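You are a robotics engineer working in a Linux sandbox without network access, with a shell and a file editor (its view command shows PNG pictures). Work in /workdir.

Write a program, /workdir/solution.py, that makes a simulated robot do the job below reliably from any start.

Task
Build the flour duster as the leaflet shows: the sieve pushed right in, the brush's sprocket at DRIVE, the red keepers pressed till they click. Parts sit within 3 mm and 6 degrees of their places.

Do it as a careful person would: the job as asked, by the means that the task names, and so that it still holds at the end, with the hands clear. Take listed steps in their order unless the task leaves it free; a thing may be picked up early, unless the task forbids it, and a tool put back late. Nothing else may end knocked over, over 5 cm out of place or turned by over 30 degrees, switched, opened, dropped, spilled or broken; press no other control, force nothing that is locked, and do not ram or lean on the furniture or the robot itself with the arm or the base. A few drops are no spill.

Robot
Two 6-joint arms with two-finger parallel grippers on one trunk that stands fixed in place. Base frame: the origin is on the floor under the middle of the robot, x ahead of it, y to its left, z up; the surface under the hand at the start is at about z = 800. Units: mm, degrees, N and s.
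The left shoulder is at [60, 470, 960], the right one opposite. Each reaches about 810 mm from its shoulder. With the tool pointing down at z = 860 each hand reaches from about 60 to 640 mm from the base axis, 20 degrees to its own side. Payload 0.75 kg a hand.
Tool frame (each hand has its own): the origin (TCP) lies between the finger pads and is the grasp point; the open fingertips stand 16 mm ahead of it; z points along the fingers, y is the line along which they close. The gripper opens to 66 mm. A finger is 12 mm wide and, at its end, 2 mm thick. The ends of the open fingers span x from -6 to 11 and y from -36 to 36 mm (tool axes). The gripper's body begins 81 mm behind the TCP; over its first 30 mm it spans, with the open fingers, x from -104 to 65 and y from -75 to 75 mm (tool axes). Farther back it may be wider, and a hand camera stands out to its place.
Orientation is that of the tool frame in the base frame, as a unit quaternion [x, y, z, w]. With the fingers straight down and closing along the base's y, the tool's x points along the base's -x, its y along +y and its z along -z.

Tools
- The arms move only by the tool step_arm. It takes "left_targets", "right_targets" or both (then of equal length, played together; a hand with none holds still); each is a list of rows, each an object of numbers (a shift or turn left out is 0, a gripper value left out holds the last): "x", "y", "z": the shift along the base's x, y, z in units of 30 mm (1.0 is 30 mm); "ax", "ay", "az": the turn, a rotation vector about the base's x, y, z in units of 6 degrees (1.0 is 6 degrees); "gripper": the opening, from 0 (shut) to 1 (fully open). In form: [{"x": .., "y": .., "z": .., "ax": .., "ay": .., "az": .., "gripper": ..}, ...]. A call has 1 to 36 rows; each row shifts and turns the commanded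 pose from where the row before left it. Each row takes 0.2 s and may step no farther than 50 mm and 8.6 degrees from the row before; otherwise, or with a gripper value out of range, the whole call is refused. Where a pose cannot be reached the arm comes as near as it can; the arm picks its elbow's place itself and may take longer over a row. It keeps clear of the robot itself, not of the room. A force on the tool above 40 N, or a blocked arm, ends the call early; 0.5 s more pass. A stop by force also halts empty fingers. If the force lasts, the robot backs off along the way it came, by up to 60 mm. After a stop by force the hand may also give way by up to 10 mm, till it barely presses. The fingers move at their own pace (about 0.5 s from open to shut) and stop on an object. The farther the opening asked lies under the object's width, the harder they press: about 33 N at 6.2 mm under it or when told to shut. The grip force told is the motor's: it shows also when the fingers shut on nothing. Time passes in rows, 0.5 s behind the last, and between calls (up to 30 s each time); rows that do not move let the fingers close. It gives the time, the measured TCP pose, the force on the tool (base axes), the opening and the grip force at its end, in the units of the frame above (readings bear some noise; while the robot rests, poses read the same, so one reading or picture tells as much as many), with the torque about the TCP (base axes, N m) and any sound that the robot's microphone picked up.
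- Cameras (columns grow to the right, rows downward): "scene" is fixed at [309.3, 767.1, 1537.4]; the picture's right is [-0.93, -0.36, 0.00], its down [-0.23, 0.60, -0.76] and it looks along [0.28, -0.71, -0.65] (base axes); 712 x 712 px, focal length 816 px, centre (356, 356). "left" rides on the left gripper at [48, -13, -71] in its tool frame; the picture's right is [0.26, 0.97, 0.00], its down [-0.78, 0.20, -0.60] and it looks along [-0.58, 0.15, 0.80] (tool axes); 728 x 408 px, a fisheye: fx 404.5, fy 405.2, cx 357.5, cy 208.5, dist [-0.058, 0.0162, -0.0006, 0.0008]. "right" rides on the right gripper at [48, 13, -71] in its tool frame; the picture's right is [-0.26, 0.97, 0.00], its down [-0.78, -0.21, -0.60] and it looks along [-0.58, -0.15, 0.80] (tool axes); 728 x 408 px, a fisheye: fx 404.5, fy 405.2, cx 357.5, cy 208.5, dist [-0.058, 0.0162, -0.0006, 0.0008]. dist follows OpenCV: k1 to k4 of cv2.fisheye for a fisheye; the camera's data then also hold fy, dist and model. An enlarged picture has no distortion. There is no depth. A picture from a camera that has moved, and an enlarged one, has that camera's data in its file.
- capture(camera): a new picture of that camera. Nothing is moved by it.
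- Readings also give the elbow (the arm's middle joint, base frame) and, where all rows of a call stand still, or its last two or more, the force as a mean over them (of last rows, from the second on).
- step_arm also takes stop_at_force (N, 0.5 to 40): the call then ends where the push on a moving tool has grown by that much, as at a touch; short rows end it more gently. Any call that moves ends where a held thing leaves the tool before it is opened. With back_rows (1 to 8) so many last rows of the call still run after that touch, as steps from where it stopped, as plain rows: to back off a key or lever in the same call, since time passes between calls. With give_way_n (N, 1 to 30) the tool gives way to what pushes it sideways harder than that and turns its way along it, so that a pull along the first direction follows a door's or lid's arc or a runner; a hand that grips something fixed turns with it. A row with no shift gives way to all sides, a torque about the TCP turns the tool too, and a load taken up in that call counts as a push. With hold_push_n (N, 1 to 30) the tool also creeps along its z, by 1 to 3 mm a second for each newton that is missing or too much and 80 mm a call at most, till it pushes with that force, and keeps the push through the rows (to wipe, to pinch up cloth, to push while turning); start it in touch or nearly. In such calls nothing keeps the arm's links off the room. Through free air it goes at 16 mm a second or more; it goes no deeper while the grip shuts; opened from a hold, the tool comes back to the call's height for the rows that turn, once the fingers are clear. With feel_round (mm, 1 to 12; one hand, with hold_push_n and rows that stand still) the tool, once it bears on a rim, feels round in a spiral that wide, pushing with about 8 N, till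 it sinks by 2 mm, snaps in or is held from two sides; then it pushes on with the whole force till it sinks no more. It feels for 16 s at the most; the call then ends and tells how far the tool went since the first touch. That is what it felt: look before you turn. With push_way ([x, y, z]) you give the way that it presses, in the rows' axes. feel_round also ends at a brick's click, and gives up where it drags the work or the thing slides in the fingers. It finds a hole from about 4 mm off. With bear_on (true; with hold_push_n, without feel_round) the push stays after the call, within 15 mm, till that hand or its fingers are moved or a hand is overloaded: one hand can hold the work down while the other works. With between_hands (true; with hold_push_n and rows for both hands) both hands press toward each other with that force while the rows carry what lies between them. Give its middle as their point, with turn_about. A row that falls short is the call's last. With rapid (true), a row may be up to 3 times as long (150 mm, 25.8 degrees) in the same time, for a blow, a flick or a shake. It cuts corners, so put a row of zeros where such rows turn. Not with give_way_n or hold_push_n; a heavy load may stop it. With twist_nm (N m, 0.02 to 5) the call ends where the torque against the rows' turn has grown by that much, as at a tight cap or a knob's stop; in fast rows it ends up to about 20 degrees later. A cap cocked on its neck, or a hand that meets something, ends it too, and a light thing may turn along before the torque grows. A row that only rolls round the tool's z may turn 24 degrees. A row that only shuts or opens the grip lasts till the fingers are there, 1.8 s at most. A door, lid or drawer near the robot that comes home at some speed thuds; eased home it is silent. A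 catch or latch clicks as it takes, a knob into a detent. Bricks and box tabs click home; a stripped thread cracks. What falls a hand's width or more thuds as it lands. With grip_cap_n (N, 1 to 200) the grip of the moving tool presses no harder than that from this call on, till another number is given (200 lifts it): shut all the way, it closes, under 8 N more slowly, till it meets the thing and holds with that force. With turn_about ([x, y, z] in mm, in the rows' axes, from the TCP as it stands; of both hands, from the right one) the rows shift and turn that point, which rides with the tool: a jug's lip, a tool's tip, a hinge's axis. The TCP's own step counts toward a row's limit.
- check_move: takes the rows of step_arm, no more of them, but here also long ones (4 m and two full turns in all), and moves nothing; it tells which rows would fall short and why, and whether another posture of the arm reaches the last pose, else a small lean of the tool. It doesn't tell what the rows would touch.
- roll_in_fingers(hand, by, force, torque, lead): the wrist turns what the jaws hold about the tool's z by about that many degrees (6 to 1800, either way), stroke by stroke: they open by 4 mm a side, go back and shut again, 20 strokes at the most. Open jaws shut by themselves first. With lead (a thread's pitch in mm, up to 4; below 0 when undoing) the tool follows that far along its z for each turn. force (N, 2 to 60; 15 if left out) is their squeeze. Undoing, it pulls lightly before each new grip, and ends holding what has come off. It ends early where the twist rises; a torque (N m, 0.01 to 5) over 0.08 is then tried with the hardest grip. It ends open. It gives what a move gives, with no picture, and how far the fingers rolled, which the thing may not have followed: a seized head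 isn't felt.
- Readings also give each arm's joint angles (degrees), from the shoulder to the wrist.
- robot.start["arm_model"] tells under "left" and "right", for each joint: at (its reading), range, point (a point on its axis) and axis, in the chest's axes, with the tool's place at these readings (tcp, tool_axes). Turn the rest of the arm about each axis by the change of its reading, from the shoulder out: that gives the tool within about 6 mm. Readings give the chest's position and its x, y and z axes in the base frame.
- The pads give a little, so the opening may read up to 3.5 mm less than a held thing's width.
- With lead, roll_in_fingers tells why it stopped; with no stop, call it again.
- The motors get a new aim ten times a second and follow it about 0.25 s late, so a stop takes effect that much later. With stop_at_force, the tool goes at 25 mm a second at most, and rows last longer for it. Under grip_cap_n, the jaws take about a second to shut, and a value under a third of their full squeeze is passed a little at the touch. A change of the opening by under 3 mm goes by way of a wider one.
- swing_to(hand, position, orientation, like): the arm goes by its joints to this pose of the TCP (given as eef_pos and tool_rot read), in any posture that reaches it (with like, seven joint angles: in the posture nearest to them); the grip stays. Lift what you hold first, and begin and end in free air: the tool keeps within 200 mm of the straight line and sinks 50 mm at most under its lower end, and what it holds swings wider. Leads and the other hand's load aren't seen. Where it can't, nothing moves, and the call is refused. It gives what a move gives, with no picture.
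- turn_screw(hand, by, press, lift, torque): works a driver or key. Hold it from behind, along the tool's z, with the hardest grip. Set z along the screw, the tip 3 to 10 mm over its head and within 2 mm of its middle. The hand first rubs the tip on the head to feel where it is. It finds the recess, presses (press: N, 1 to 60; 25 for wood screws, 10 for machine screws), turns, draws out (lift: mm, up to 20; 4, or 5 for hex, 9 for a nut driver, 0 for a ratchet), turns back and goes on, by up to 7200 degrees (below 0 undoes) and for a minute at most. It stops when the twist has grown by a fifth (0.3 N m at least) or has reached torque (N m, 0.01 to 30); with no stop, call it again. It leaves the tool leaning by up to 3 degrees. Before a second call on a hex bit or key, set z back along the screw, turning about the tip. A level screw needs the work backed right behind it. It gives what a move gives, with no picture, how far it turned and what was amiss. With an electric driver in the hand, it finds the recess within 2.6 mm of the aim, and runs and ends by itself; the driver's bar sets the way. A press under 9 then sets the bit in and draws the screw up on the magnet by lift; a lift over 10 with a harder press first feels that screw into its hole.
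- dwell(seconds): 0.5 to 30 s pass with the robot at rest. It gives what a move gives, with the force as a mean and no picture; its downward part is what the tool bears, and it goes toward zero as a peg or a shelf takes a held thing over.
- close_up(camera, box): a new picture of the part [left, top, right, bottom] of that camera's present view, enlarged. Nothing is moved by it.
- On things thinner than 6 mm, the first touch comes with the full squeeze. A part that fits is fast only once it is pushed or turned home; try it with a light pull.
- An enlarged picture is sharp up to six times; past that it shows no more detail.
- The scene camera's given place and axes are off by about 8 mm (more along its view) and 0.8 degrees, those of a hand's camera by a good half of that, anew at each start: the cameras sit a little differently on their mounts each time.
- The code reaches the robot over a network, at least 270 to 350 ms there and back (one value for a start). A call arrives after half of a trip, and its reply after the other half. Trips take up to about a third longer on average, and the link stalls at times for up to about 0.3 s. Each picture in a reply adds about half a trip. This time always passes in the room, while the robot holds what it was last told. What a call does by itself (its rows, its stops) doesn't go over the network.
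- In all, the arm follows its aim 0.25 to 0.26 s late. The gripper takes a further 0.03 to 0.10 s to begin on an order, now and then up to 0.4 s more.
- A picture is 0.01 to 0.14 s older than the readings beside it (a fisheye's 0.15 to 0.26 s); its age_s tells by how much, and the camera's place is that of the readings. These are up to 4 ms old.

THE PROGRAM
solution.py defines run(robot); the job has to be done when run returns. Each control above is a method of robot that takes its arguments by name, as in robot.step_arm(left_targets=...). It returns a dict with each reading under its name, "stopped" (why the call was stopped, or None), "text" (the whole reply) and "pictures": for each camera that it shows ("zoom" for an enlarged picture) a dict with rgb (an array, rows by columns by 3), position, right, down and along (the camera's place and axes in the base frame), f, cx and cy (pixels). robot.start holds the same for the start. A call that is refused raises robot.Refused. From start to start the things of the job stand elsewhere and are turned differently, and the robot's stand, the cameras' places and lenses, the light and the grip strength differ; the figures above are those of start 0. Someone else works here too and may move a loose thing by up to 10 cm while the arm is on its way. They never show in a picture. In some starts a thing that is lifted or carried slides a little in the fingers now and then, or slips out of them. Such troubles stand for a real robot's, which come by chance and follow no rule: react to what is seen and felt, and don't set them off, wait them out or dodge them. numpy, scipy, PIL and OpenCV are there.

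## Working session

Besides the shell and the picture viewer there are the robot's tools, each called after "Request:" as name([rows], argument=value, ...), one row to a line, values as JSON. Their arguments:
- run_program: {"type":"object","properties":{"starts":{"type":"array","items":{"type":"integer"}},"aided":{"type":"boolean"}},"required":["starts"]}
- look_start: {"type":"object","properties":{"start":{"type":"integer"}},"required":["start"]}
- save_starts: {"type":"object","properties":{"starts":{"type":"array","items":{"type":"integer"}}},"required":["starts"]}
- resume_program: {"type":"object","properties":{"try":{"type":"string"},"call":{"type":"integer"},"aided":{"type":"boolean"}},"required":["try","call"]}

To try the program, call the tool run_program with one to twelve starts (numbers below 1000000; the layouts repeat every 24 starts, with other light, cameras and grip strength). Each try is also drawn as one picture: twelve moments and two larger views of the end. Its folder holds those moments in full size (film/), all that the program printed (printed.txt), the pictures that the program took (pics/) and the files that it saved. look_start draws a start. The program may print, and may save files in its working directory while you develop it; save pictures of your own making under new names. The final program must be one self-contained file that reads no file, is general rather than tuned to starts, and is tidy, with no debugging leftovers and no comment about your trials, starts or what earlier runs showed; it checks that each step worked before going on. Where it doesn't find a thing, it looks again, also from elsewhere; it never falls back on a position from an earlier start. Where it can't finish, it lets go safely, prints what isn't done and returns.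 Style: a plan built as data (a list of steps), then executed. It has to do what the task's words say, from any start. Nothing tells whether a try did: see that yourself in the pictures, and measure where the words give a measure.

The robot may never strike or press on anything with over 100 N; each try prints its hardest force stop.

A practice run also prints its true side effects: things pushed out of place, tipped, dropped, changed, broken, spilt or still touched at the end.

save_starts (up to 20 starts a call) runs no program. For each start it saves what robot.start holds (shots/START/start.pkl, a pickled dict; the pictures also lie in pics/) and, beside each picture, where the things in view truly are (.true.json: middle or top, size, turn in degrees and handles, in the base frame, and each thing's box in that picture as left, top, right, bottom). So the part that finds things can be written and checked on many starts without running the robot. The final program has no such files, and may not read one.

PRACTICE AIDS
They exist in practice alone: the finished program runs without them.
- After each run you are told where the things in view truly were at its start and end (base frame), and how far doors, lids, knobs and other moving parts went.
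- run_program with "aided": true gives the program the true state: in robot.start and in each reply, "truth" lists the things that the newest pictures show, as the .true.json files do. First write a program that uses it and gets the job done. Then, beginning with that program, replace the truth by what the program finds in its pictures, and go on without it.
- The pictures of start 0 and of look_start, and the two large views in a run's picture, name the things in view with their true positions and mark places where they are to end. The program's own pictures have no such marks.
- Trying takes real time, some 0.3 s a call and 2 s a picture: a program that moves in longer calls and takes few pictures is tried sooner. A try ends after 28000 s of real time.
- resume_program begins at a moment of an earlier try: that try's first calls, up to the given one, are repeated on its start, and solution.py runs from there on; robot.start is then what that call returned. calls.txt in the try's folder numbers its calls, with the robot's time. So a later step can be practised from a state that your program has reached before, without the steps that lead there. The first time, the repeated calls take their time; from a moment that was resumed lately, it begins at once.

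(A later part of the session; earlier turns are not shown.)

```bash
cd /workdir && cat src/d_arm.py src/g_main.py
```

```text
from c_vision import *
# ---------------------------------------------------------------- cameras and arms

UPPER, FORE, WRIST = np.array([59.55, 0, 300]), 300.0, 199.7
LOWEST, HIGHEST = np.array([-150, -95, 33, -110, 14, -168]), np.array([150, 66, 160, 110, 121, 168])
PLAY = np.array([0.14, 0.7, 0.36, 0.13, 0.17, 0.13])
SIDESTEP = np.array([0.5, 0, 0, -0.6, 0, 0.6])
HAND_CORNERS = np.vstack([FINGERS[0].corners + (0, 8, 0), FINGERS[1].corners - (0, 8, 0), PALM.corners])


class Setback(Exception):
    """Something went otherwise than planned."""


class Link:
    """The robot's controls. It notes the sounds of keepers that click in or pop out."""

    def __init__(self, robot):
        self.robot, self.start, self.heard = robot, robot.start, []

    def call(self, control, **arguments):
        try:
            reply = getattr(self.robot, control)(**arguments)
        except self.robot.Refused as refusal:
            raise Setback('%s was refused: %s' % (control, refusal)) from None
        self.heard += re.findall('snap|click|pop', str(reply.get('heard', '')))
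        return reply


def aimed(azimuth, tilt, roll=0.0):
    """The rotation of a tool that points down, tilted towards an azimuth."""
    return rot(Z * azimuth) @ rot(Y * (180 - tilt)) @ rot(Z * roll)


def sunk(T):
    """How far a hand at T must rise to stand clear of the table."""
    return np.maximum(TABLE + 0.6 - (T[..., 2, :3] @ HAND_CORNERS.T).min(-1) - T[..., 2, 3], 0)


def camera_pose(data):
    axes = np.array([data['right'], data['down'], data['along']]).T
    return pose(Rotation.from_matrix(axes).as_matrix(), data['position'])


class Camera:
    """A camera on its carrier. fix is how far it sits from where it is said to be."""

    def __init__(self, link, name):
        self.link, self.name, self.fix = link, name, np.eye(4)
        data = link.start['pictures'][name]
        self.lens = Picture(data, inverse(self.reading) @ camera_pose(data))

    @property
    def eye(self):
        return apply(self.carrier @ self.fix, self.lens.camera[:3, 3])

    def develop(self, data):
        return Picture(data, self.carrier @ self.fix @ inverse(self.reading) @ camera_pose(data))

    def whole(self):
        return self.develop(self.link.call('capture', camera=self.name)['pictures'][self.name])

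    def zoom(self, points):
        """A picture that shows these points as large as it can."""
        size = self.lens.size
        pixels = np.clip(self.lens.project(apply(inverse(self.carrier @ self.fix), points)), 0, size)
        half = np.minimum(max(np.ptp(pixels, axis=0).max() / 2, 60), size / 2)
        if half[0] > 260:
            return self.whole()
        middle = np.clip((pixels.min(0) + pixels.max(0)) / 2, half, size - half)
        frame = [int(v) for v in (*(middle - half), *(middle + half))]
        return self.develop(self.link.call('close_up', camera=self.name, box=frame)['pictures']['zoom'])


class SceneCamera(Camera):
    def __init__(self, link):
        self.carrier = self.reading = camera_pose(link.start['pictures']['scene'])
        self.joints = None
        super().__init__(link, 'scene')


class Arm(Camera):
    """An arm with its hand and camera. offsets is how far its joints stand from their readings,
    play how far their aims lead them against friction, and push how much farther to press."""

    def __init__(self, link, name, sign):
        self.name, self.sign = name, sign
        self.shoulder = np.array(link.start['chest position']) + (60, 470 * sign, 0)
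        self.offsets, self.play, self.push = np.zeros((3, 6))
        self.home = pose(aimed(0, 0), (150, 260 * sign, 1060))
        self.load, self.hold, self.gripped, self.setbacks = None, None, 0.0, 0
        self.read(link.start)
        super().__init__(link, name)

    def read(self, reply):
        self.reading = pose(Rotation.from_quat(reply[self.name + '_tool_rot']).as_matrix(), reply[self.name + '_eef_pos'])
        self.joints = self.backward(self.reading, 0)
        self.width = reply[self.name + '_width']
        self.reply = reply

    @property
    def tcp(self):
        return self.forward(self.joints + self.offsets)

    carrier = tcp

    @property
    def emptied(self):
        return self.width < min(1.5, self.gripped / 2)

    def solids(self, T=None, opening=None):
        """The hand and what it holds, with the tool at T."""
        T = self.tcp if T is None else T
        load = [(self.load.part.solid, T @ self.hold)] if self.load else []
        return hand_at(T, self.width if opening is None else opening) + load

    def bulk(self, T, opening=None):
        """The hand, what it holds and the forearm, with the tool at T."""
        q = self.backward(T)
        forearm = pose(rot(Z * q[0]) @ rot(Y * (q[1] + q[2])), apply(T, -Z * WRIST))
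        return self.solids(T, opening) + [(FOREARM, forearm)]

    def forward(self, q):
        upper = rot(Z * q[0]) @ rot(Y * q[1])
        fore = upper @ rot(Y * q[2])
        R = fore @ rot(Z * q[3]) @ rot(Y * q[4]) @ rot(Z * q[5])
        return pose(R, self.shoulder + upper @ UPPER + fore[:, 2] * FORE + R[:, 2] * WRIST)

    def backward(self, T, least_bend=21):
        """The joint angles for poses; one that is out of reach is drawn in till the elbow is a little bent."""
        x, y, z = T[..., :3, 0], T[..., :3, 1], T[..., :3, 2]
        wrist = T[..., :3, 3] - z * WRIST - self.shoulder
        upper, crook, height = norm(UPPER), np.arctan2(UPPER[0], UPPER[2]), wrist[..., 2]
        farthest = upper ** 2 + FORE ** 2 + 2 * upper * FORE * np.cos(np.radians(least_bend))
        out = np.minimum(np.hypot(wrist[..., 0], wrist[..., 1]), np.sqrt(np.maximum(farthest - height ** 2, 1)))
        bend = np.arccos(np.clip((out ** 2 + height ** 2 - upper ** 2 - FORE ** 2) / (2 * upper * FORE), -1, 1))
        swing = np.arctan2(wrist[..., 1], wrist[..., 0])
        pitch = np.arctan2(out, height) - np.arctan2(FORE * np.sin(bend), upper + FORE * np.cos(bend)) + bend
        c, s, cp, sp = np.cos(swing), np.sin(swing), np.cos(pitch), np.sin(pitch)

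        def in_forearm(v):
            ahead = v[..., 0] * c + v[..., 1] * s
            return ahead * cp - v[..., 2] * sp, v[..., 1] * c - v[..., 0] * s, ahead * sp + v[..., 2] * cp

        zx, zy, zz = in_forearm(z)
        return np.degrees(np.stack([swing, pitch - bend - crook, bend + crook, np.arctan2(zy, zx), np.arccos(np.clip(zz, -1, 1)),
                                    np.arctan2(in_forearm(y)[2], -in_forearm(x)[2])], -1))

    def strain(self, T):
        """How awkward tool poses are; infinite beyond a joint's range or with the hand in the table."""
        q = self.backward(T, 0) - self.offsets
        tilt = np.degrees(np.arccos(np.clip(-T[..., 2, 2], -1, 1)))
        cost = sum((np.maximum(beyond, 0) / scale) ** 2 for beyond, scale in (
            (75 - q[..., 2], 22), (46 - q[..., 2], 5), (q[..., 2] - 135, 15), (np.abs(q[..., 3]), 60),
            (np.abs(q[..., 4] - 68) - 38, 10), (np.abs(q[..., 5]), 130), (tilt, 45)))
        return np.where(((q > LOWEST) & (q < HIGHEST)).all(-1) & (sunk(T) < 0.1), cost, np.inf)

    def send(self, rows, **options):
        for start in range(0, len(rows), 36):
            self.read(self.link.call('step_arm', **{self.name + '_targets': rows[start:start + 36]}, **options))
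            trouble = self.reply['stopped'] or next((self.reply[key] for key in self.reply if 'out of reach' in key), None)
            if trouble:
                self.play, self.push = np.zeros((2, 6))
                raise Setback('the %s arm did not get there: %s' % (self.name, trouble))

    def follow(self, path, opening=None, pressing=False, learning=None, play=0.0):
        """Goes through tool poses, a row each, with the aim led ahead of each moving joint by its play.
        While it is pressing, what each move falls short by is added to the push; else the next move makes
        up for a share of it, which is learning if that is given. A stretched arm goes slowly."""
        course = np.vstack([self.joints, self.backward(np.array(path)) - self.offsets])
        aim, rows = self.forward(self.joints + self.play + self.push), []
        self.push = self.push * pressing
        for before, target in zip(course, course[1:]):
            play = np.clip(play + 8 * (target - before), -PLAY, PLAY)
            last, aim = aim, self.forward(target + play + self.push)
            step = np.r_[(aim[:3, 3] - last[:3, 3]) / 30, rotvec(aim @ inverse(last)) / 6]
            haste = np.abs(target - before)[:3].max() * 7 / np.clip(min(before[2], target[2]) - 18, 8, 82)
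            count = int(max(norm(step[:3]) / 1.6, norm(step[3:]) / 1.4, haste)) + 1
            rows += [dict(zip(('x', 'y', 'z', 'ax', 'ay', 'az'), map(float, step / count))) for _ in range(count)]
        if opening is not None and abs(opening - self.width) > 3:
            rows[0]['gripper'] = opening / WIDE
        self.send(rows + [{'x': 0.0}])
        lead = play + course[-1] - self.joints
        self.play = np.clip(lead, -PLAY, PLAY)
        if pressing:
            self.push += lead - self.play
        else:
            driven = (course[-1] - course[-3:][0]) * np.sign(play) > 0.4
            self.play += (learning or 0.7 * driven) * (play - self.play)

    def go(self, *poses, pace=12.0, **options):
        """Goes straight from pose to pose, pace millimetres a row."""
        self.follow(straight([self.tcp, *poses], pace), **options)

    def miss(self, T):
        """What the fingertips have yet to go to reach T."""
        return apply(T, TIP) - apply(self.tcp, TIP)

    def reach(self, T, near, tries=3):
        """Corrects till the fingertips are near T or bear on something; along the fingers twice as much will do."""
        for _ in range(tries):
            bearing = -T[:3, 2] @ self.reply[self.name + '_contact_force'] > 16 and self.miss(T) @ T[:3, 2] > 0
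            if not bearing and (norm(self.miss(T) @ T[:3, :3] * (1, 1, 0.5)) > near or gap(self.tcp, T)[1] > 1.5):
                self.go(T)

    def home_in(self, T, way, axes, slack):
        """Comes in to T again and again from one side, so that friction acts alike and the miss is taken out,
        till that is within slack along these axes. Gives whether it got there."""
        side = self.forward(self.backward(shift(*-9 * way) @ T) + SIDESTEP)
        for count in range(14):
            path = straight([self.tcp, side], 12) + [side, blend(side, T, 0.5), T]
            self.follow(path, learning=0.25 + 0.6 / (1 + count))
            if (np.abs(self.miss(T) @ axes) < np.array(slack) * (1 + 0.06 * count)).all():
                return True
        return False

    def feel_in(self, way):
        """Feels round with what is held till it sinks in."""
        self.relax()
        with contextlib.suppress(Setback):
            self.send([{'x': 0.0}] * 2, hold_push_n=8, feel_round=4, push_way=list(map(float, way)))
        self.play = np.zeros(6)

    def relax(self, keep=False):
        """Takes back what the aim leads by, or all of it but the play."""
        self.follow([self.tcp], play=self.play * keep)

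    def jaws(self, opening):
        self.send([{'gripper': min(opening / WIDE, 1.0)}])


def straight(poses, pace):
    path = []
    for A, B in zip(poses, poses[1:]):
        distance, angle = gap(A, B)
        count = int(max(distance, 5 * angle) / pace) + 1
        path += [blend(A, B, (k + 1) / count) for k in range(count)]
    return path
from f_skills import *
# ---------------------------------------------------------------- the plan

SIEVE_IN = Fitting(SIEVE, shift(0, -23.7, 29.5), -Y, (0, -92, 10), (0, -75, 6), [(0, -71, -1.5), (0, -42, -1.5)],
                   (0, 3, -0.5), (1.3, 4, 1.3), 10, 1)
BEARINGS_IN = [Fitting(BEARING, shift(x, 0, 42.3), Z, (-x / 4, 0, 100), Z * 50, [Z * 32], Z * -4, (0.4, 0.4, 4), 6, 0)
               for x in (-94, 94)]
BRUSH_IN = Fitting(BRUSH, shift(0, 0, 56.3), Z, Z * 62, Z * 35.5, [], Z * 32, (0.7, 2, 3.5), 4, 2)
KEEPERS_IN = [Fitting(KEEPER, shift(x, 0, 60.5), Z, (-x / 4, 0, 82), Z * 32, [Z * 14], Z * -5, (0.4, 0.4, 4), 6, 0)
              for x in (-94, 94)]
LID_ON = Fitting(LID, shift(0, 0, 80), Z, Z * 30, Z * 10, [], Z * 0, (0.7, 0.5, 3), 12, 2)
FITTINGS = [SIEVE_IN, *BEARINGS_IN, BRUSH_IN, *KEEPERS_IN, LID_ON]

PLAN = [
    ('align the left camera', lambda job: job.align_camera(job.left)),
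    ('align the right camera', lambda job: job.align_camera(job.right)),
    ('measure the arms', lambda job: job.measure_arms()),
    ('find the parts', lambda job: job.find_parts()),
    ('bring the trough within reach', lambda job: job.bring_trough()),
    ('push the sieve in', lambda job: job.fit(SIEVE_IN)),
    ('seat the bearing opposite DRIVE', lambda job: job.fit(BEARINGS_IN[0])),
    ('seat the bearing at DRIVE', lambda job: job.fit(BEARINGS_IN[1])),
    ('lay the brush in', lambda job: job.fit(BRUSH_IN)),
    ('click in the keeper opposite DRIVE', lambda job: job.fit(KEEPERS_IN[0])),
    ('click in the keeper at DRIVE', lambda job: job.fit(KEEPERS_IN[1])),
    ('check that the sieve is still right in', lambda job: job.fit(SIEVE_IN)),
    ('put the lid on', lambda job: job.secure(KEEPERS_IN, LID_ON)),
    ('take the hands away', lambda job: job.stand_clear()),
]


def carry_out(job, name, step, tries=6):
    for _ in range(tries):
        try:
            step(job)
            return True
        except Setback as setback:
            print('%s: %s' % (name, setback))
            job.recover()
    return False


def run(robot):
    job = Builder(robot, FITTINGS)
    for done, (name, step) in enumerate(PLAN):
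        if not carry_out(job, name, step):
            job.give_up()
            print('Not done: ' + ', '.join(name for name, _ in PLAN[done:]))
            return
    print('The flour duster is built.')
```

```bash
cd /workdir && cat src/e_world.py
```

```text
from d_arm import *
# ---------------------------------------------------------------- what is where, and how the hands get there

SURE = 1.3


class Thing:
    """A part on the table. seat is its pose in the trough once it is fitted."""

    def __init__(self, name, part):
        self.name, self.part, self.pose, self.seat, self.latched = name, part, None, None, False
        self.misses = collections.Counter()

    def cost(self, grip):
        """How unwelcome a grip is, the more so where its like has missed before."""
        return grip.cost + 6 * self.misses[grip.width]

    def near(self, T, distance, angle):
        return any(gap(self.pose @ twin, T)[0] < distance and gap(self.pose @ twin, T)[1] < angle for twin in self.part.twins)

    @property
    def middle(self):
        return apply(self.pose, self.part.solid.middle)

    @property
    def solid(self):
        return self.part.solid, self.pose


def around(place, radius):
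    return place + radius * np.vstack([np.eye(3), -np.eye(3), unit(box(-1, 1, -1, 1, -1, 1))])


class World:
    def __init__(self, robot):
        self.link = Link(robot)
        self.scene = SceneCamera(self.link)
        self.arms = self.left, self.right = Arm(self.link, 'left', 1), Arm(self.link, 'right', -1)
        self.trough = Thing('trough', TROUGH)
        self.things = [self.trough] + [Thing(name, part) for name, part in (
            ('lid', LID), ('sieve', SIEVE), ('brush', BRUSH), ('keeper', KEEPER), ('keeper', KEEPER),
            ('bearing', BEARING), ('bearing', BEARING))]
        self.boards, self.fence, self.fingertips, self.front, self.room = [], [], {}, None, None

    # ---- room to move

    def other(self, arm):
        return self.right if arm is self.left else self.left

    def loose(self, *but):
        """The things that are known and in no hand."""
        return [thing for thing in self.things if thing.pose is not None and thing not in but
                and all(arm.load is not thing for arm in self.arms)]

    def obstacles(self, *but):
        return [thing.solid for thing in self.loose(*but)] + [(BOARD, T) for T in self.boards]

    def inset(self, points):
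        """How far points lie in from the table's near edge."""
        return (points[..., :2] - self.room[:2, 3]) @ self.room[:2, 0] + 400

    def free_at(self, points, solids):
        """How far points lie from these solids and from the table's near edge, seen from above."""
        def cells(places):
            return np.clip((places[..., :2] + 1000) / 4, 0, 499).astype(np.int32)

        free = np.ones((500, 500), np.uint8)
        for solid, T in solids:
            for piece in solid.pieces:
                cv2.fillConvexPoly(free, cv2.convexHull(cells(apply(T, piece))), 0)
        at = cells(points)
        return np.minimum(4 * cv2.distanceTransform(free, cv2.DIST_L2, 5)[at[..., 1], at[..., 0]], self.inset(points))

    def put(self, thing, T):
        """Notes where a thing is; what is fitted goes with the trough."""
        thing.pose = T
        if thing is self.trough:
            self.front = -T[:3, 1]
            for fitted in self.things:
                if fitted.seat is not None:
                    fitted.pose = T @ fitted.seat

    def sweep(self, arm, goal, opening):
        """Tool poses on the way to a goal by the joints, swung out as far as it takes to pass the other arm."""
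        start, end, other = arm.joints + arm.offsets, arm.backward(goal), self.other(arm)
        distance, angle = gap(arm.tcp, goal)
        ranked = []
        for swing in (0, 8, 16, 26, 38):
            rows = int(max(distance / 33, angle / 7, np.abs(end - start).max() / 8) + swing / 2) + 1
            course = np.linspace(start, end, 2 * rows + 1)
            course[:, 0] += arm.sign * swing * np.minimum(4 * (0.5 - np.abs(np.linspace(-0.5, 0.5, len(course)))), 1)
            poses = [arm.forward(q) for q in course]
            nearby = other.bulk(other.tcp) + self.fence * bool(swing)
            crowding = np.mean([22 - max(clearance(arm.bulk(T, opening), nearby, 22), 0) for T in poses])
            ranked.append((crowding + swing / 100, poses))
            if crowding == 0 or distance < 60 and angle < 20:
                break
        return min(ranked, key=first)[1]

    def route(self, arm, goal, opening):
        """The lowest way to a pose that keeps clear of everything: up, across and down."""
        sweep = self.sweep(arm, goal, opening)
        corners = corners_of(arm.solids(np.eye(4), opening))
        obstacles = [thing.solid for thing in self.loose()] + [(BOARD_WITH_RESTS, T) for T in self.boards] + self.fence
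        for height in (18, 45, 62, 85, 110, 135, 170)[gap(arm.tcp, goal)[0] > 60:]:
            path = [arm.forward(arm.backward(shift(z=max(TABLE + height - apply(T, corners)[:, 2].min(), 0)) @ T))
                    for T in sweep]
            if all(clearance(arm.solids(T, opening), obstacles, 12) >= 12 for T in path):
                break
        rise = straight([arm.tcp, path[0]], 25) + [path[0]] if gap(arm.tcp, path[0])[0] > 3 else []
        fall = [path[-1]] + straight([path[-1], goal], 20) if gap(path[-1], goal)[0] > 3 else []
        return rise + path[2::2] + fall

    def travel(self, arm, goal, opening=None, beside_other=False):
        if not beside_other:
            self.park(self.other(arm))
        arm.follow(self.route(arm, goal, max(opening or 0, arm.width)), opening)

    def park(self, arm):
        if gap(arm.tcp, arm.home)[0] > 40 and not arm.load:
            self.travel(arm, arm.home, beside_other=True)

    def viewpoints(self, thing, arms, place=None, distance=None, turn_by=50):
        """Tool poses from which a hand's camera sees the thing, the nearest and easiest first, as (arm, pose)."""
        place = thing.middle if place is None else place
        distance = distance or 150 + 1.05 * thing.part.solid.radius
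        ranked = []
        for arm, farther in itertools.product(arms, (0, 90, 180)):
            lens = arm.fix @ arm.lens.camera
            target = lens[:3, 3] + (distance + farther) * unit(lens[:3, 2] - 0.22 * lens[:3, 1])
            rotations = [aimed(heading(place - arm.shoulder) + azimuth, tilt, roll) for azimuth, tilt, roll in itertools.product(
                np.arange(-turn_by, turn_by + 1, 25), (-10, 5, 20, 35), (-45, 0, 45))]
            poses = np.array([pose(R, place - R @ target) for R in rotations])
            costs = arm.strain(poses) + np.linalg.norm(poses[:, :3, 3] - arm.tcp[:3, 3], axis=1) / 300 + farther / 9
            costs += np.abs(poses[:, 2, :3] @ unit(target - lens[:3, 3]) + 0.77) * 6
            ranked += [(cost, arm, T) for cost, T in zip(costs, poses) if cost < np.inf and T[0, 3] > 200]
        hiders = [other.solid for other in self.loose(thing) if thing.seat is None or other is not self.trough]
        for _, arm, T in sorted(ranked, key=first):
            eye, other = apply(T, arm.lens.camera[:3, 3]), self.other(arm)
            busy = other.bulk(other.tcp if other.load else other.home)
            hidden = any(solid.hides(apply(inverse(S), [place]), apply(inverse(S), eye), 6)[0]
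                         for solid, S in (busy[2:3] if thing is self.trough else hiders))
            if (not hidden and corners_of(arm.solids(T))[:, 2].min() > TABLE + 35
                    and clearance(arm.solids(T, WIDE), self.obstacles() + self.fence, 25) >= 25
                    and clearance(arm.bulk(T, WIDE), busy, 35) >= 35):
                yield arm, T

    # ---- seeing

    def picture(self, camera, points, *of):
        """A picture of some things, in which the hands and the other things count as hiding them."""
        picture = camera.zoom(points)
        picture.hiders = [thing.solid for thing in self.loose(*of)
                          if angle_between(thing.middle - camera.eye, points.mean(0) - camera.eye) < 50]
        for arm in self.arms:
            if arm is camera or gap(arm.tcp, arm.home)[0] > 40:
                picture.hiders += [entry for entry in arm.solids()[:3 if arm.load in of else 4] if entry[0] is not PALM]
            if arm is camera and arm.load not in of:
                for solid, T in arm.solids()[:2]:
                    picture.cover(solid.pieces[:1], T)
        return picture

    def spot(self, thing, camera, place, span):
        """Looks for a thing within span of a place. Gives the rating and the pose."""
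        picture = self.picture(camera, around(place, thing.part.solid.radius * 0.9 + span), thing)
        score, T = recognise(thing.part, picture, place, span)
        return score, thing.part.tidy(T)

    def grounded(self, part, T, eye):
        """A pose seen from afar, slid along the view till the part rests on the table or on a board."""
        ray = T[:3, 3] - eye
        on_board = any(np.abs(apply(inverse(board), T[:3, 3])[:2]).max() < 131 for board in self.boards)
        return pose(None, ray * (TABLE + 8 * on_board - apply(T, part.solid.corners)[:, 2].min()) / ray[2]) @ T

    def overviews(self):
        """The scene camera, then the hand cameras from above the table."""
        for arm in self.arms:
            self.park(arm)
        yield self.scene
        for y, x, tilt in ((200, 330, 0), (-200, 330, 0), (-380, 400, 5), (400, 400, 5), (60, 300, -20), (380, 270, -25),
                           (-300, 270, -25), (130, 480, 10), (-130, 480, 10)):
            arm = self.left if y > 0 else self.right
            if not arm.load:
                self.travel(arm, pose(aimed(0, tilt), (x, y, 1050)))
                yield arm

    def leads(self, thing, picture):
        """Places in a picture where the thing may be, the likeliest first."""
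        part = thing.part
        if part is TROUGH:
            places = [np.array([x, y, TABLE + 46.0]) for x in (420, 540, 660) for y in (-120, 0, 120)]
            found = [search(part, picture, place, 70, part.rotations[:30])[0] for place in places
                     if picture.shows(picture.project(place))]
        else:
            taken = [picture.project(other.middle) for other in self.loose() if other.part is part]
            found = [search(part, picture, place, 50 if part.solid.radius > 50 else 10, part.rotations[::2])[0]
                     for place in blobs(part, picture)[:12]
                     if all(norm(picture.project(place) - at) > 18 * picture.scale(place) for at in taken)]
        return [apply(T, part.solid.middle) for _, T in sorted(found, key=first, reverse=True)[:3]]

    def survey(self, things):
        """Finds those of these things whose place is not known."""
        cameras = self.overviews()
        while missing := [thing for thing in things if thing.pose is None]:
            camera = next(cameras, None)
            if camera is None:
                raise Setback('the %s is nowhere to be seen' % missing[0].name)
            picture = camera.whole()
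            for thing in missing:
                for place in self.leads(thing, picture):
                    score, T = self.spot(thing, camera, place, 0.25 * thing.part.solid.radius + 8)
                    T = self.stood(T, camera.eye) if thing is self.trough else self.grounded(thing.part, T, camera.eye)
                    if score > SURE and all(norm(T[:3, 3] - other.pose[:3, 3]) > 20
                                            for other in self.loose() if other.part is thing.part):
                        self.put(thing, T)
                        break

    def examine(self, thing):
        """Takes a close look at a thing with a hand's camera; if it is gone, it is sought anew."""
        for _ in range(3):
            self.survey([thing])
            tried = []
            for arm, T in self.viewpoints(thing, [arm for arm in self.arms if not arm.load]):
                if all(gap(T, earlier)[1] > 35 for earlier in tried):
                    tried.append(T)
                    self.travel(arm, T, WIDE)
                    score, found = self.spot(thing, arm, thing.middle, 30)
                    if score > SURE or score > 0.9 and thing.near(found, 12, 5):
                        return self.put(thing, self.stood(found, arm.eye) if thing is self.trough else found)
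                    if len(tried) == 2 or score < 0.9:
                        break
            thing.pose = None
        raise Setback('the %s cannot be made out' % thing.name)

    def stood(self, T, eye):
        """The trough's pose level on the table, its front on the side where it is known to be."""
        ray = apply(T, TROUGH.solid.middle) - eye
        middle = eye + ray * (TABLE + TROUGH.solid.middle[2] - eye[2]) / ray[2]
        T = flat(middle[0], middle[1], TABLE, heading(T[:, 0]))
        return T @ HALF_TURN if self.front is not None and T[:3, 1] @ self.front > 0 else T

    # ---- calibration

    def align_camera(self, arm):
        """Measures where a hand's camera sits, from its open fingers seen against the wall."""
        for tilt in (62, 75, 50):
            self.travel(arm, pose(aimed(0, tilt), (380, 200 * arm.sign, 1080)), WIDE, beside_other=True)
            picture = arm.zoom(apply(arm.tcp, FINGER_EDGES.points))
            T, score = free_fit(FINGER_EDGES, picture, arm.tcp, (3, 3, 0.3, 0.3))
            if score > 0.5:
                arm.fix = inverse(T) @ arm.tcp @ arm.fix
                self.fingertips[arm.name] = apply(inverse(arm.fix), PAD)
                return
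        raise Setback('the %s fingers cannot be made out' % arm.name)

    def measure_arms(self):
        """Looks at the trough from many sides to learn how far joints and cameras are off."""
        self.survey([self.trough])
        sightings, votes = [], 0

        def note(camera, span):
            score, T = self.spot(self.trough, camera, self.trough.middle, span)
            if score < 1.15:
                return 0
            same = gap(T, self.trough.pose)[1] < 90
            sightings.append((camera, camera.joints, inverse(camera.carrier @ camera.fix) @ (T if same else T @ HALF_TURN)))
            if self.calibrate(sightings) > 2.5:
                self.trough.pose = None
                raise Setback('the views of the trough disagree')
            return 1 if same else -1

        votes += note(self.scene, 30)
        for arm in self.arms:
            easy = (T for _, T in self.viewpoints(self.trough, [arm], turn_by=75) if arm.strain(T) < 5)
            views = list(itertools.islice(easy, 36))
            if not views:
                raise Setback('the %s hand finds no place to look from' % arm.name)
            joints, taken, good = arm.backward(np.array(views)) * (2, 1, 1, 1, 1, 0.5), [0], 0
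            while good < 4 and len(taken) < 9:
                self.travel(arm, views[taken[-1]])
                vote = note(arm, 40 if good else 70)
                votes, good = votes + vote, good + abs(vote)
                taken.append(np.linalg.norm(joints[:, None] - joints[taken], axis=2).min(1).argmax())
            if good < 4:
                self.trough.pose = None
                raise Setback('the trough is not where it was')
        if votes < 0:
            self.put(self.trough, self.trough.pose @ HALF_TURN)

    def calibrate(self, sightings):
        """Chooses the joint offsets, the cameras' fixes and the trough's pose that explain the
        sightings best. Gives the misfit that is left, in standard errors."""
        cameras, start = [*self.arms, self.scene], self.trough.pose
        doubts = np.r_[np.tile([1.5, 0.4, 0.4, 3, 1.5, 2.5], 2), np.tile([5, 5, 5, 0.25, 0.25, 0.25], 2),
                       10, 10, 18, 0.8, 0.8, 0.8, 200, 200, 30]

        def misfits(values):
            values = values * doubts
            self.left.offsets, self.right.offsets = values[:6], values[6:12]
            for camera, fix in zip(cameras, values[12:30].reshape(3, 6)):
                camera.fix = nudge(np.eye(4), fix)
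            self.put(self.trough, start @ flat(*values[30:32], 0, values[32]))
            rows = []
            for camera, joints, seen in sightings:
                carrier = camera.carrier if joints is None else camera.forward(joints + camera.offsets)
                expected = inverse(carrier @ camera.fix) @ self.trough.pose
                ray = apply(seen, TROUGH.solid.middle) - camera.lens.camera[:3, 3]
                miss = apply(expected, TROUGH.solid.middle) - apply(seen, TROUGH.solid.middle)
                depth = miss @ unit(ray)
                rows.append(np.r_[(miss - depth * unit(ray)) / (0.001 * norm(ray)), depth / (0.004 * norm(ray)),
                                  rotvec(inverse(seen) @ expected) / 0.25])
            rows += [(apply(arm.fix, self.fingertips[arm.name]) - PAD) / 0.15 for arm in self.arms]
            return np.concatenate(rows)

        def all_misfits(values):
            return np.r_[misfits(values), values]

        values = least_squares(all_misfits, np.zeros(33), max_nfev=6).x
        values = least_squares(all_misfits, values, loss='soft_l1', f_scale=1.5, max_nfev=10).x
        return float(np.sqrt(np.mean(misfits(values) ** 2)))

    def find_parts(self):
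        """Finds the boards and all parts. The table's edge and the stores on it go by the left board."""
        for camera in self.overviews():
            seen = boards_in(camera.whole())
            self.boards += [T for T in seen if all(gap(T, known)[0] > 150 for known in self.boards)]
            if len(self.boards) > 1:
                break
        else:
            raise Setback('the boards are nowhere to be seen')
        self.survey(self.things)
        board = max(self.boards, key=lambda T: T[1, 3])
        self.room = flat(*board[:3, 3], (heading(board[:, 0]) + 45) % 90 - 45)
        self.fence = [(STORES, self.room)]
```

```bash
cd /workdir && sed -n 1,345p src/f_skills.py
```

```text
from e_world import *
# ---------------------------------------------------------------- handling the parts

# seat: the part's pose in the trough. out: the way back out of it, in the trough's axes. The part is measured at
# hover, lined up at ready, has entered after the places of inside and is pushed on to home: these are offsets from
# the seat; with no inside it is let go at ready. slack: how well it must be lined up. spare: how much the fingers
# open to let go. watched: from how many sides the other hand's camera looks on; with none, the hand's own does.
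Fitting = collections.namedtuple('Fitting', 'part seat out hover ready inside home slack spare watched')
Sighting = collections.namedtuple('Sighting', 'pose ray')
Move = collections.namedtuple('Move', 'arm grip goal')

WORK = (385.0, 50.0, -146.0)
OUTLINE = Solid([box(-120, 120, -60, 60, 0, 88)], step=10)
FOREGROUND = Solid([box(-90, 90, -165, 0, 0, 88)], step=10)


def fused(sightings):
    """The pose that agrees best with sightings from several sides, each trusted little along its ray."""
    base = sightings[0].pose
    weights = [np.eye(3) - 0.97 * np.outer(ray, ray) for _, ray in sightings]
    place = np.linalg.solve(sum(weights), sum(weight @ T[:3, 3] for weight, (T, _) in zip(weights, sightings)))
    return pose(rot(np.mean([rotvec(T @ inverse(base)) for T, _ in sightings], 0)) @ base[:3, :3], place)


class Builder(World):
    def __init__(self, robot, fittings):
        super().__init__(robot)
        self.fittings, self.work, self.reserved = fittings, flat(*WORK[:2], TABLE, WORK[2]), []
        self.trough_doubted, self.waiting = False, []

    # ---- choosing grips and places

    def holder(self, thing):
        return next((arm for arm in self.arms if arm.load is thing), None)

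    def assembly(self, fitting):
        """The trough and all that is in it by the time of a fitting, in the trough's frame."""
        earlier = itertools.takewhile(lambda other: other is not fitting, self.fittings)
        return [(TROUGH.solid, np.eye(4))] + [(other.part.solid, other.seat) for other in earlier]

    def enters(self, fitting, twin, grip, margin=0.5):
        """Whether the hand has room to put a part in with this grip, and to let go."""
        end = shift(z=max(fitting.home[2], 0)) @ fitting.seat @ twin @ grip.pose
        return clearance(hand_at(end, grip.width + 2.5), self.assembly(fitting), 0.5) >= margin

    def has_room(self, thing, T, grip, margin):
        """Whether the open hand has room round a thing that lies at T."""
        hand, itself = hand_at(T @ grip.pose, grip.opening), [] if self.holder(thing) else [(thing.part.solid, T)]
        return (corners_of(hand)[:, 2].min() > TABLE + 0.5
                and clearance(hand, itself + [(BOARD, S) for S in self.boards] + self.fence, 0.5) >= 0.5
                and clearance(hand, [other.solid for other in self.loose(thing)], margin) >= margin)

    def moves(self, thing, goals, costs, margin, grips=None):
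        """Moves that take a thing to one of these poses, the easiest first."""
        holder, ranked, grips = self.holder(thing), [], grips or thing.part.grips
        if holder:
            grips = [Grip(inverse(holder.hold), holder.width + 1.5, min(holder.width + 10, WIDE), 0)]
        poses = np.array([grip.pose for grip in grips])
        for arm in [holder] if holder else self.arms:
            taking = np.zeros(1) if holder else arm.strain(thing.pose @ poses) + [thing.cost(grip) for grip in grips]
            usable = (index for index in np.argsort(taking) if taking[index] < np.inf
                      and (holder or self.has_room(thing, thing.pose, grips[index], margin)))
            for index in itertools.islice(usable, 60):
                total = taking[index] + arm.strain(goals @ poses[index]) + costs
                ranked += [(total[row], Move(arm, grips[index], row)) for row in np.argsort(total)[:200] if total[row] < np.inf]
        return [move for _, move in sorted(ranked, key=first)]

    def askew(self, thing):
        """Grips that meet a small part at an angle; it turns between the pads."""
        turned = []
        for angle, grip in itertools.product((-36, -24, -12, 12, 24, 36), thing.part.grips * (thing.part in SMALL)):
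            pads, R = apply(grip.pose, PAD), rot(thing.pose[2, :3] * angle)
            turned.append(Grip(pose(R, pads - R @ pads) @ grip.pose, grip.width, grip.opening + abs(angle) / 4,
                               grip.cost + (angle / 18) ** 2))
        return turned

    def within_reach(self, thing):
        return bool(self.moves(thing, thing.pose[None], np.zeros(1), 5))

    def move_in(self, thing, fitting):
        """A move that fits the thing straight away, if there is one. Its goal is the twin to be used."""
        twins = thing.part.twins
        seats = np.array([shift(z=8) @ self.trough.pose @ shift(*fitting.ready) @ fitting.seat @ twin for twin in twins])
        return next((move._replace(goal=twins[move.goal]) for move in self.moves(thing, seats, np.zeros(len(seats)), 2)
                     if self.enters(fitting, twins[move.goal], move.grip)), None)

    def onward(self, part, places, fitting):
        """How much trouble it will be to fit a part from each of these poses."""
        trouble = np.full(len(places), np.inf)
        upright = np.array([grip.pose for grip in part.grips if grip.pose[2, 2] < -0.6 and grip.cost < 5][::3])
        final = [(grip, twin) for grip in part.grips if grip.pose[2, 2] < -0.6 for twin in part.twins]
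        for arm in self.arms:
            strains = arm.strain(np.array([self.work @ fitting.seat @ twin @ grip.pose for grip, twin in final]))
            ranked = sorted(zip(strains + [grip.cost for grip, _ in final], final), key=first)
            good = list(itertools.islice(((cost, grip.pose) for cost, (grip, twin) in ranked
                                          if cost < np.inf and self.enters(fitting, twin, grip)), 5))
            if good:
                far = np.linalg.norm(places[:, :2, 3] - arm.shoulder[:2], axis=1) / 100
                direct = (arm.strain(places[:, None] @ np.array([T for _, T in good])) + [cost for cost, _ in good]).min(1)
                trouble = np.min([trouble, direct, 16 + far + arm.strain(places[:, None] @ upright).min(1), 45 + 3 * far], 0)
        return trouble

    def move_aside(self, thing, fitting):
        """A move that sets the thing down out of the way, where it is easier to fit from, if there is one.
        With no fitting it is set down just as it is held."""
        part, solid, holder = thing.part, thing.part.solid, self.holder(thing)
        rests = part.rests if thing.pose[2, 2] < 0.6 else part.rests[:1]
        rotations = turns(rests, 15) if fitting else turns([thing.pose[:3, :3]], 30)
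        lying = np.array([pose(R, (*-(R @ solid.middle)[:2], -(solid.corners @ R[2]).min())) for R in rotations])
        spots = np.array([shift(x, y, TABLE) for x in range(265, 640, 35) for y in range(-420, 520, 35)])
        places = (spots[:, None] @ lying).reshape(-1, 4, 4)
        filling = np.array(list(itertools.product(*(np.linspace(low, high, int((high - low) / 25) + 2)
                                                    for low, high in zip(solid.low, solid.high)))))
        covered = filling @ places[:, :3, :3].swapaxes(1, 2) + places[:, None, :3, 3]
        places = places[self.free_at(covered, self.obstacles(thing) + self.reserved + self.fence).min(1) > 28]
        costs = np.linalg.norm(places[:, :3, 3] - thing.pose[:3, 3], axis=1) / 150 + 3 * (np.abs(places[:, 2, 1]) > 0.9)
        if fitting:
            costs += self.onward(part, places, fitting)
        if holder:
            raised = np.minimum(sunk(places @ inverse(holder.hold)), 8)
            places[:, 2, 3], costs = places[:, 2, 3] + raised, costs + 3 * raised
        for margin, grips in ((5, None), (5, self.askew(thing)), (0.5, part.grips + self.askew(thing))):
            for move in self.moves(thing, places, costs, margin, grips):
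                if self.has_room(thing, places[move.goal], move.grip, 8):
                    return move._replace(goal=places[move.goal])
        return self.move_aside(thing, None) if fitting and holder else None

    def blockers(self, thing):
        """The hand at the grip that the fewest things keep it from, and those things."""
        others, ranked = [other for other in self.loose(thing) if other.seat is None], []
        for arm, grip, _ in self.moves(thing, thing.pose[None], np.zeros(1), -np.inf, thing.part.grips + self.askew(thing)):
            hand = hand_at(thing.pose @ grip.pose, grip.opening)
            near = [other for other in others if clearance(hand, [other.solid], 6) < 6]
            if near and not any(other in self.waiting for other in near):
                ranked.append((len(near) + len(ranked) / 50, hand, near))
        if not ranked:
            raise Setback('no hand can take the %s' % thing.name)
        return min(ranked, key=first)[1:]

    # ---- taking and setting down

    def take(self, thing, arm, grip):
        """Has a last look at a thing from just before the fingers, and grips it."""
        self.travel(arm, thing.pose @ grip.pose @ shift(z=-38), grip.opening)
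        part = thing.part
        picture = self.picture(arm, around(thing.middle, part.solid.radius + 10), thing)
        T, edges = free_fit(part.solid, picture, thing.pose, (2.5, 3, 4, 4) if part.solid.radius < 50 else (3, 3, 1.5, 1.5), 3)
        if rating(part, picture, T, edges) < 1.1 and edges < 0.45 or gap(part.tidy(T) @ grip.pose, thing.pose @ grip.pose)[0] > 9:
            raise Setback('the %s is not where it was' % thing.name)
        self.put(thing, part.tidy(T))
        self.close_on(thing, arm, grip)

    def close_on(self, thing, arm, grip):
        """Goes in with the open fingers, unless they land on something, and shuts them."""
        target = thing.pose @ grip.pose
        before = target @ shift(z=-20)
        for _ in range(3):
            if grip.opening - grip.width < 8:
                arm.home_in(before, target[:3, 2], target[:3, :3], (3, 0.7, 6))
            else:
                arm.go(before)
                arm.reach(before, 2)
            arm.go(target, pace=7, pressing=True)
            _, aside, short = arm.miss(target) @ target[:3, :3]
            if short < 9 and abs(aside) < (grip.opening - grip.width) / 2 + 2:
                break
        else:
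            thing.misses[grip.width] += 1
            arm.go(before @ shift(z=-15))
            raise Setback('the fingers do not get round the %s' % thing.name)
        arm.push = np.zeros(6)
        arm.reach(target @ shift(z=0.5), 1.3, 2)
        miss = inverse(arm.tcp) @ target
        miss[1, 3] = 0
        arm.jaws(0)
        axes = np.vstack([grip.pose[:3, :3], -grip.pose[:3, :3]])
        square = axes[axes[:, 1].argmax()] if thing.part in SMALL else Y
        if not -4.5 < arm.width - grip.width < 2.5 + angle_between(square, Y) / 2.5:
            thing.misses[grip.width] += 1
            self.release(arm, grip.opening)
            raise Setback('the fingers missed the %s' % thing.name)
        turned = pose(rot(np.degrees(np.cross(square, Y)) * (arm.width < grip.width + 0.5)))
        arm.hold = miss @ shift(*PAD) @ turned @ shift(*-PAD) @ inverse(grip.pose)
        arm.load, arm.gripped, arm.setbacks = thing, arm.width, 0

    def lift(self, arm):
        arm.go(shift(z=22) @ arm.tcp)

    def release(self, arm, opening, back=35):
        """Opens the fingers and draws them back."""
        if arm.load:
            self.put(arm.load, arm.tcp @ arm.hold)
        arm.load = None
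        arm.jaws(opening)
        arm.go(arm.tcp @ shift(z=-back))

    def measure_hold(self, arm, picture=None, doubt=(1.5, 0.6, 1.5, 1.5, 4, 1.5)):
        """Measures how the thing lies in the fingers: it may have slid, or swung round the line between the pads.
        Gives whether it could be made out."""
        thing, pads = arm.load, arm.tcp @ shift(*PAD)
        if arm.emptied:
            raise Setback('the %s has slipped out of the fingers' % thing.name)
        thing.pose = arm.tcp @ arm.hold
        picture = picture or self.picture(arm, around(thing.middle, thing.part.solid.radius + 15), thing)
        T, edges = close_fit(thing.part.solid, picture, thing.pose, doubt, pads)
        for angles in ((-15, 0, 15), (-60, -45, -30, 30, 45, 60)):
            other, match = best_of(fit(thing.part.solid, picture, pads @ turn(Y, angle) @ inverse(pads) @ thing.pose,
                                       np.maximum(doubt, (5, 1, 5, 3, 7, 3)), pads, 48) for angle in angles)
            if match > edges + 0.05 + 0.002 * gap(T, other)[1]:
                T, edges = other, match
            if edges > 0.38:
                break
        if edges > 0.25:
            thing.pose = thing.part.tidy(T)
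            arm.hold = inverse(arm.tcp) @ thing.pose
        return edges > 0.25

    def set_down(self, arm, place):
        thing = arm.load
        self.travel(arm, shift(z=18) @ place @ inverse(arm.hold))
        if arm.setbacks < 4:
            self.measure_hold(arm)
        target = place @ inverse(arm.hold)
        if sunk(target) > 4 or arm.strain(shift(z=sunk(target)) @ target) == np.inf:
            raise Setback('the %s has shifted in the fingers' % thing.name)
        target = shift(z=sunk(target)) @ target
        arm.reach(shift(z=10) @ target, 3)
        arm.go(shift(z=-0.5) @ target, pace=4, pressing=True)
        if arm.miss(target)[2] < -2.5:
            arm.go(shift(z=arm.miss(target)[2]) @ arm.tcp, pace=4, pressing=True)
        arm.relax()
        self.release(arm, arm.width + 12)

    def put_aside(self, thing, fitting):
        move = self.move_aside(thing, fitting)
        if move is None and not self.holder(thing):
            self.free_up(thing)
            self.examine(thing)
            move = self.move_aside(thing, fitting)
        if move and not move.arm.load:
            self.take(thing, move.arm, move.grip)
            self.lift(move.arm)
            if gap(move.arm.hold, inverse(move.grip.pose))[1] > 8:
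                thing.pose = move.arm.tcp @ move.arm.hold
                move = self.move_aside(thing, fitting)
        if move is None:
            raise Setback('there is no way to put the %s aside' % thing.name)
        self.set_down(move.arm, move.goal)

    def fitting_of(self, thing):
        return next(fitting for fitting in self.fittings if fitting.part is thing.part)

    def free_up(self, thing):
        """Clears away what keeps the hands from a thing."""
        hand, blockers = self.blockers(thing)
        reserved, waiting = self.reserved, self.waiting
        self.reserved, self.waiting = reserved + hand, waiting + [thing]
        try:
            for other in sorted(blockers, key=lambda other: other is not self.trough):
                self.examine(other)
                if other is self.trough:
                    self.slide_trough(self.haul_path(self.stands_clear_of(hand + [thing.solid])))
                else:
                    self.put_aside(other, self.fitting_of(other))
        finally:
            self.reserved, self.waiting = reserved, waiting

    # ---- bringing the trough within reach

    def haul_path(self, goals):
        """Trough poses from where it stands to one of these (x, y, heading), clear of the boards and of most parts."""
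        start = np.array([*self.trough.pose[:2, 3], heading(self.trough.pose[:, 0])])
        obstacles = [(apply(T, solid.skin[::len(solid.skin) // 70 + 1])[:, :2], solid is BOARD)
                     for solid, T in self.obstacles(self.trough) if all(T is not thing.pose or thing.seat is None for thing in self.things)]
        chance, best = np.random.default_rng(0), (np.inf,)
        for trial in range(500):
            goal = np.array(goals[trial % len(goals)], float)
            goal[2] = start[2] + wrap(goal[2] - start[2])
            via = start + (goal - start) * np.r_[[chance.uniform(0.3, 1)] * 2, chance.uniform(0, 1)]
            via += chance.normal(size=3) * (15, 30, 25) * chance.uniform(0, 1) * min(norm(goal - start) / 150, 1)
            length = sum(np.hypot(norm(leg[:2]), 2.2 * leg[2]) for leg in (via - start, goal - via))
            legs = [np.linspace(a, b, int(np.hypot(norm((b - a)[:2]), 2.2 * (b - a)[2]) / 12) + 2)[1:] for a, b in ((start, via), (via, goal))]
            path = np.vstack(legs)
            c, s = np.cos(np.radians(path[:, 2:])), np.sin(np.radians(path[:, 2:]))
            reach = 120 * np.abs(c[:, 0]) + 60 * np.abs(s[:, 0])
            cost = length / 100 + norm(goal[:2] - goals[0][:2]) / 12
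            cost += np.maximum(reach - 10 - self.inset(path), 0).max() + np.maximum(self.inset(path) + reach - 540, 0).mean()
            for points, board in obstacles:
                dx, dy = points[:, 0] - path[:, :1], points[:, 1] - path[:, 1:2]
                apart = np.maximum(np.abs(dx * c + dy * s) - 120, np.abs(dy * c - dx * s) - 60).min(1)
                cost += (np.maximum(16 - apart, 0) ** 2).sum() / 100 if board else 2.0 * (apart.min() < 14)
            best = min(best, (cost, trial, path))
        return [flat(x, y, TABLE, yaw) for x, y, yaw in best[2]]

    def stroke(self, path):
        """The grip that takes the trough farthest along a path, as a move whose goal is that much of the path."""
        poses, ranked = np.array([self.trough.pose] + path), []
        for arm in self.arms:
            strains = arm.strain(poses[:, None] @ np.array([grip.pose for grip in TROUGH.grips]))
            for grip, strain in zip(TROUGH.grips, strains.T):
                steps = int(np.cumprod(strain < np.inf).sum()) - 1
                steps = min(steps, 7 if grip.cost > 2 else 14 if grip.cost else steps)
                if steps > 0:
                    ranked.append((strain[0] + strain[:steps + 1].mean() + 2 * self.trough.cost(grip) - 0.7 * steps,
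                                   Move(arm, grip, path[:steps])))
        for _, move in sorted(ranked, key=first):
            if self.has_room(self.trough, self.trough.pose, move.grip, 1):
                return move
        raise Setback('no hand can take the trough')

    def slide_trough(self, path):
        """Slides the trough along a path as far as one grip takes it."""
        arm, grip, stretch = self.stroke(path)
        self.take(self.trough, arm, grip)
        try:
            arm.follow([T @ grip.pose for T in stretch], pressing=True)
            for _ in range(2):
                if max(gap(arm.tcp, stretch[-1] @ grip.pose)) > 4:
                    arm.go(stretch[-1] @ grip.pose, pressing=True)
            arm.relax()
        finally:
            self.release(arm, grip.opening)
        self.examine(self.trough)

    def stands_clear_of(self, solids):
        """The nearest stands (x, y, heading) for the trough that keep it well away from these solids."""
        here, ranked = self.trough.pose, []
        others = [thing.solid for thing in self.loose(self.trough) if thing.seat is None] + [(BOARD, T) for T in self.boards]
        for dx, dy in itertools.product(range(-160, 161, 20), repeat=2):
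            there = shift(dx, dy) @ here
            if clearance([(OUTLINE, there)], solids, 20) >= 20 and self.inset(apply(there, OUTLINE.corners)).min() > 0:
                crowded = sum(clearance([(OUTLINE, there)], [other], 12) < 12 for other in others)
                ranked.append((np.hypot(dx, dy) + dx / 2 + 150 * crowded, np.r_[there[:2, 3], heading(here[:, 0])]))
        if not ranked:
            raise Setback('the trough cannot make way')
        return [stand for _, stand in sorted(ranked, key=first)[:3]]

    def in_way(self, thing):
        """Whether a part lies in the trough's way, or would be shut off from the hands by it."""
        if clearance([thing.solid], self.reserved, 12) < 12:
            return True
        if thing.part not in SMALL:
            return False
        now = self.trough.pose
        self.put(self.trough, self.work)
```

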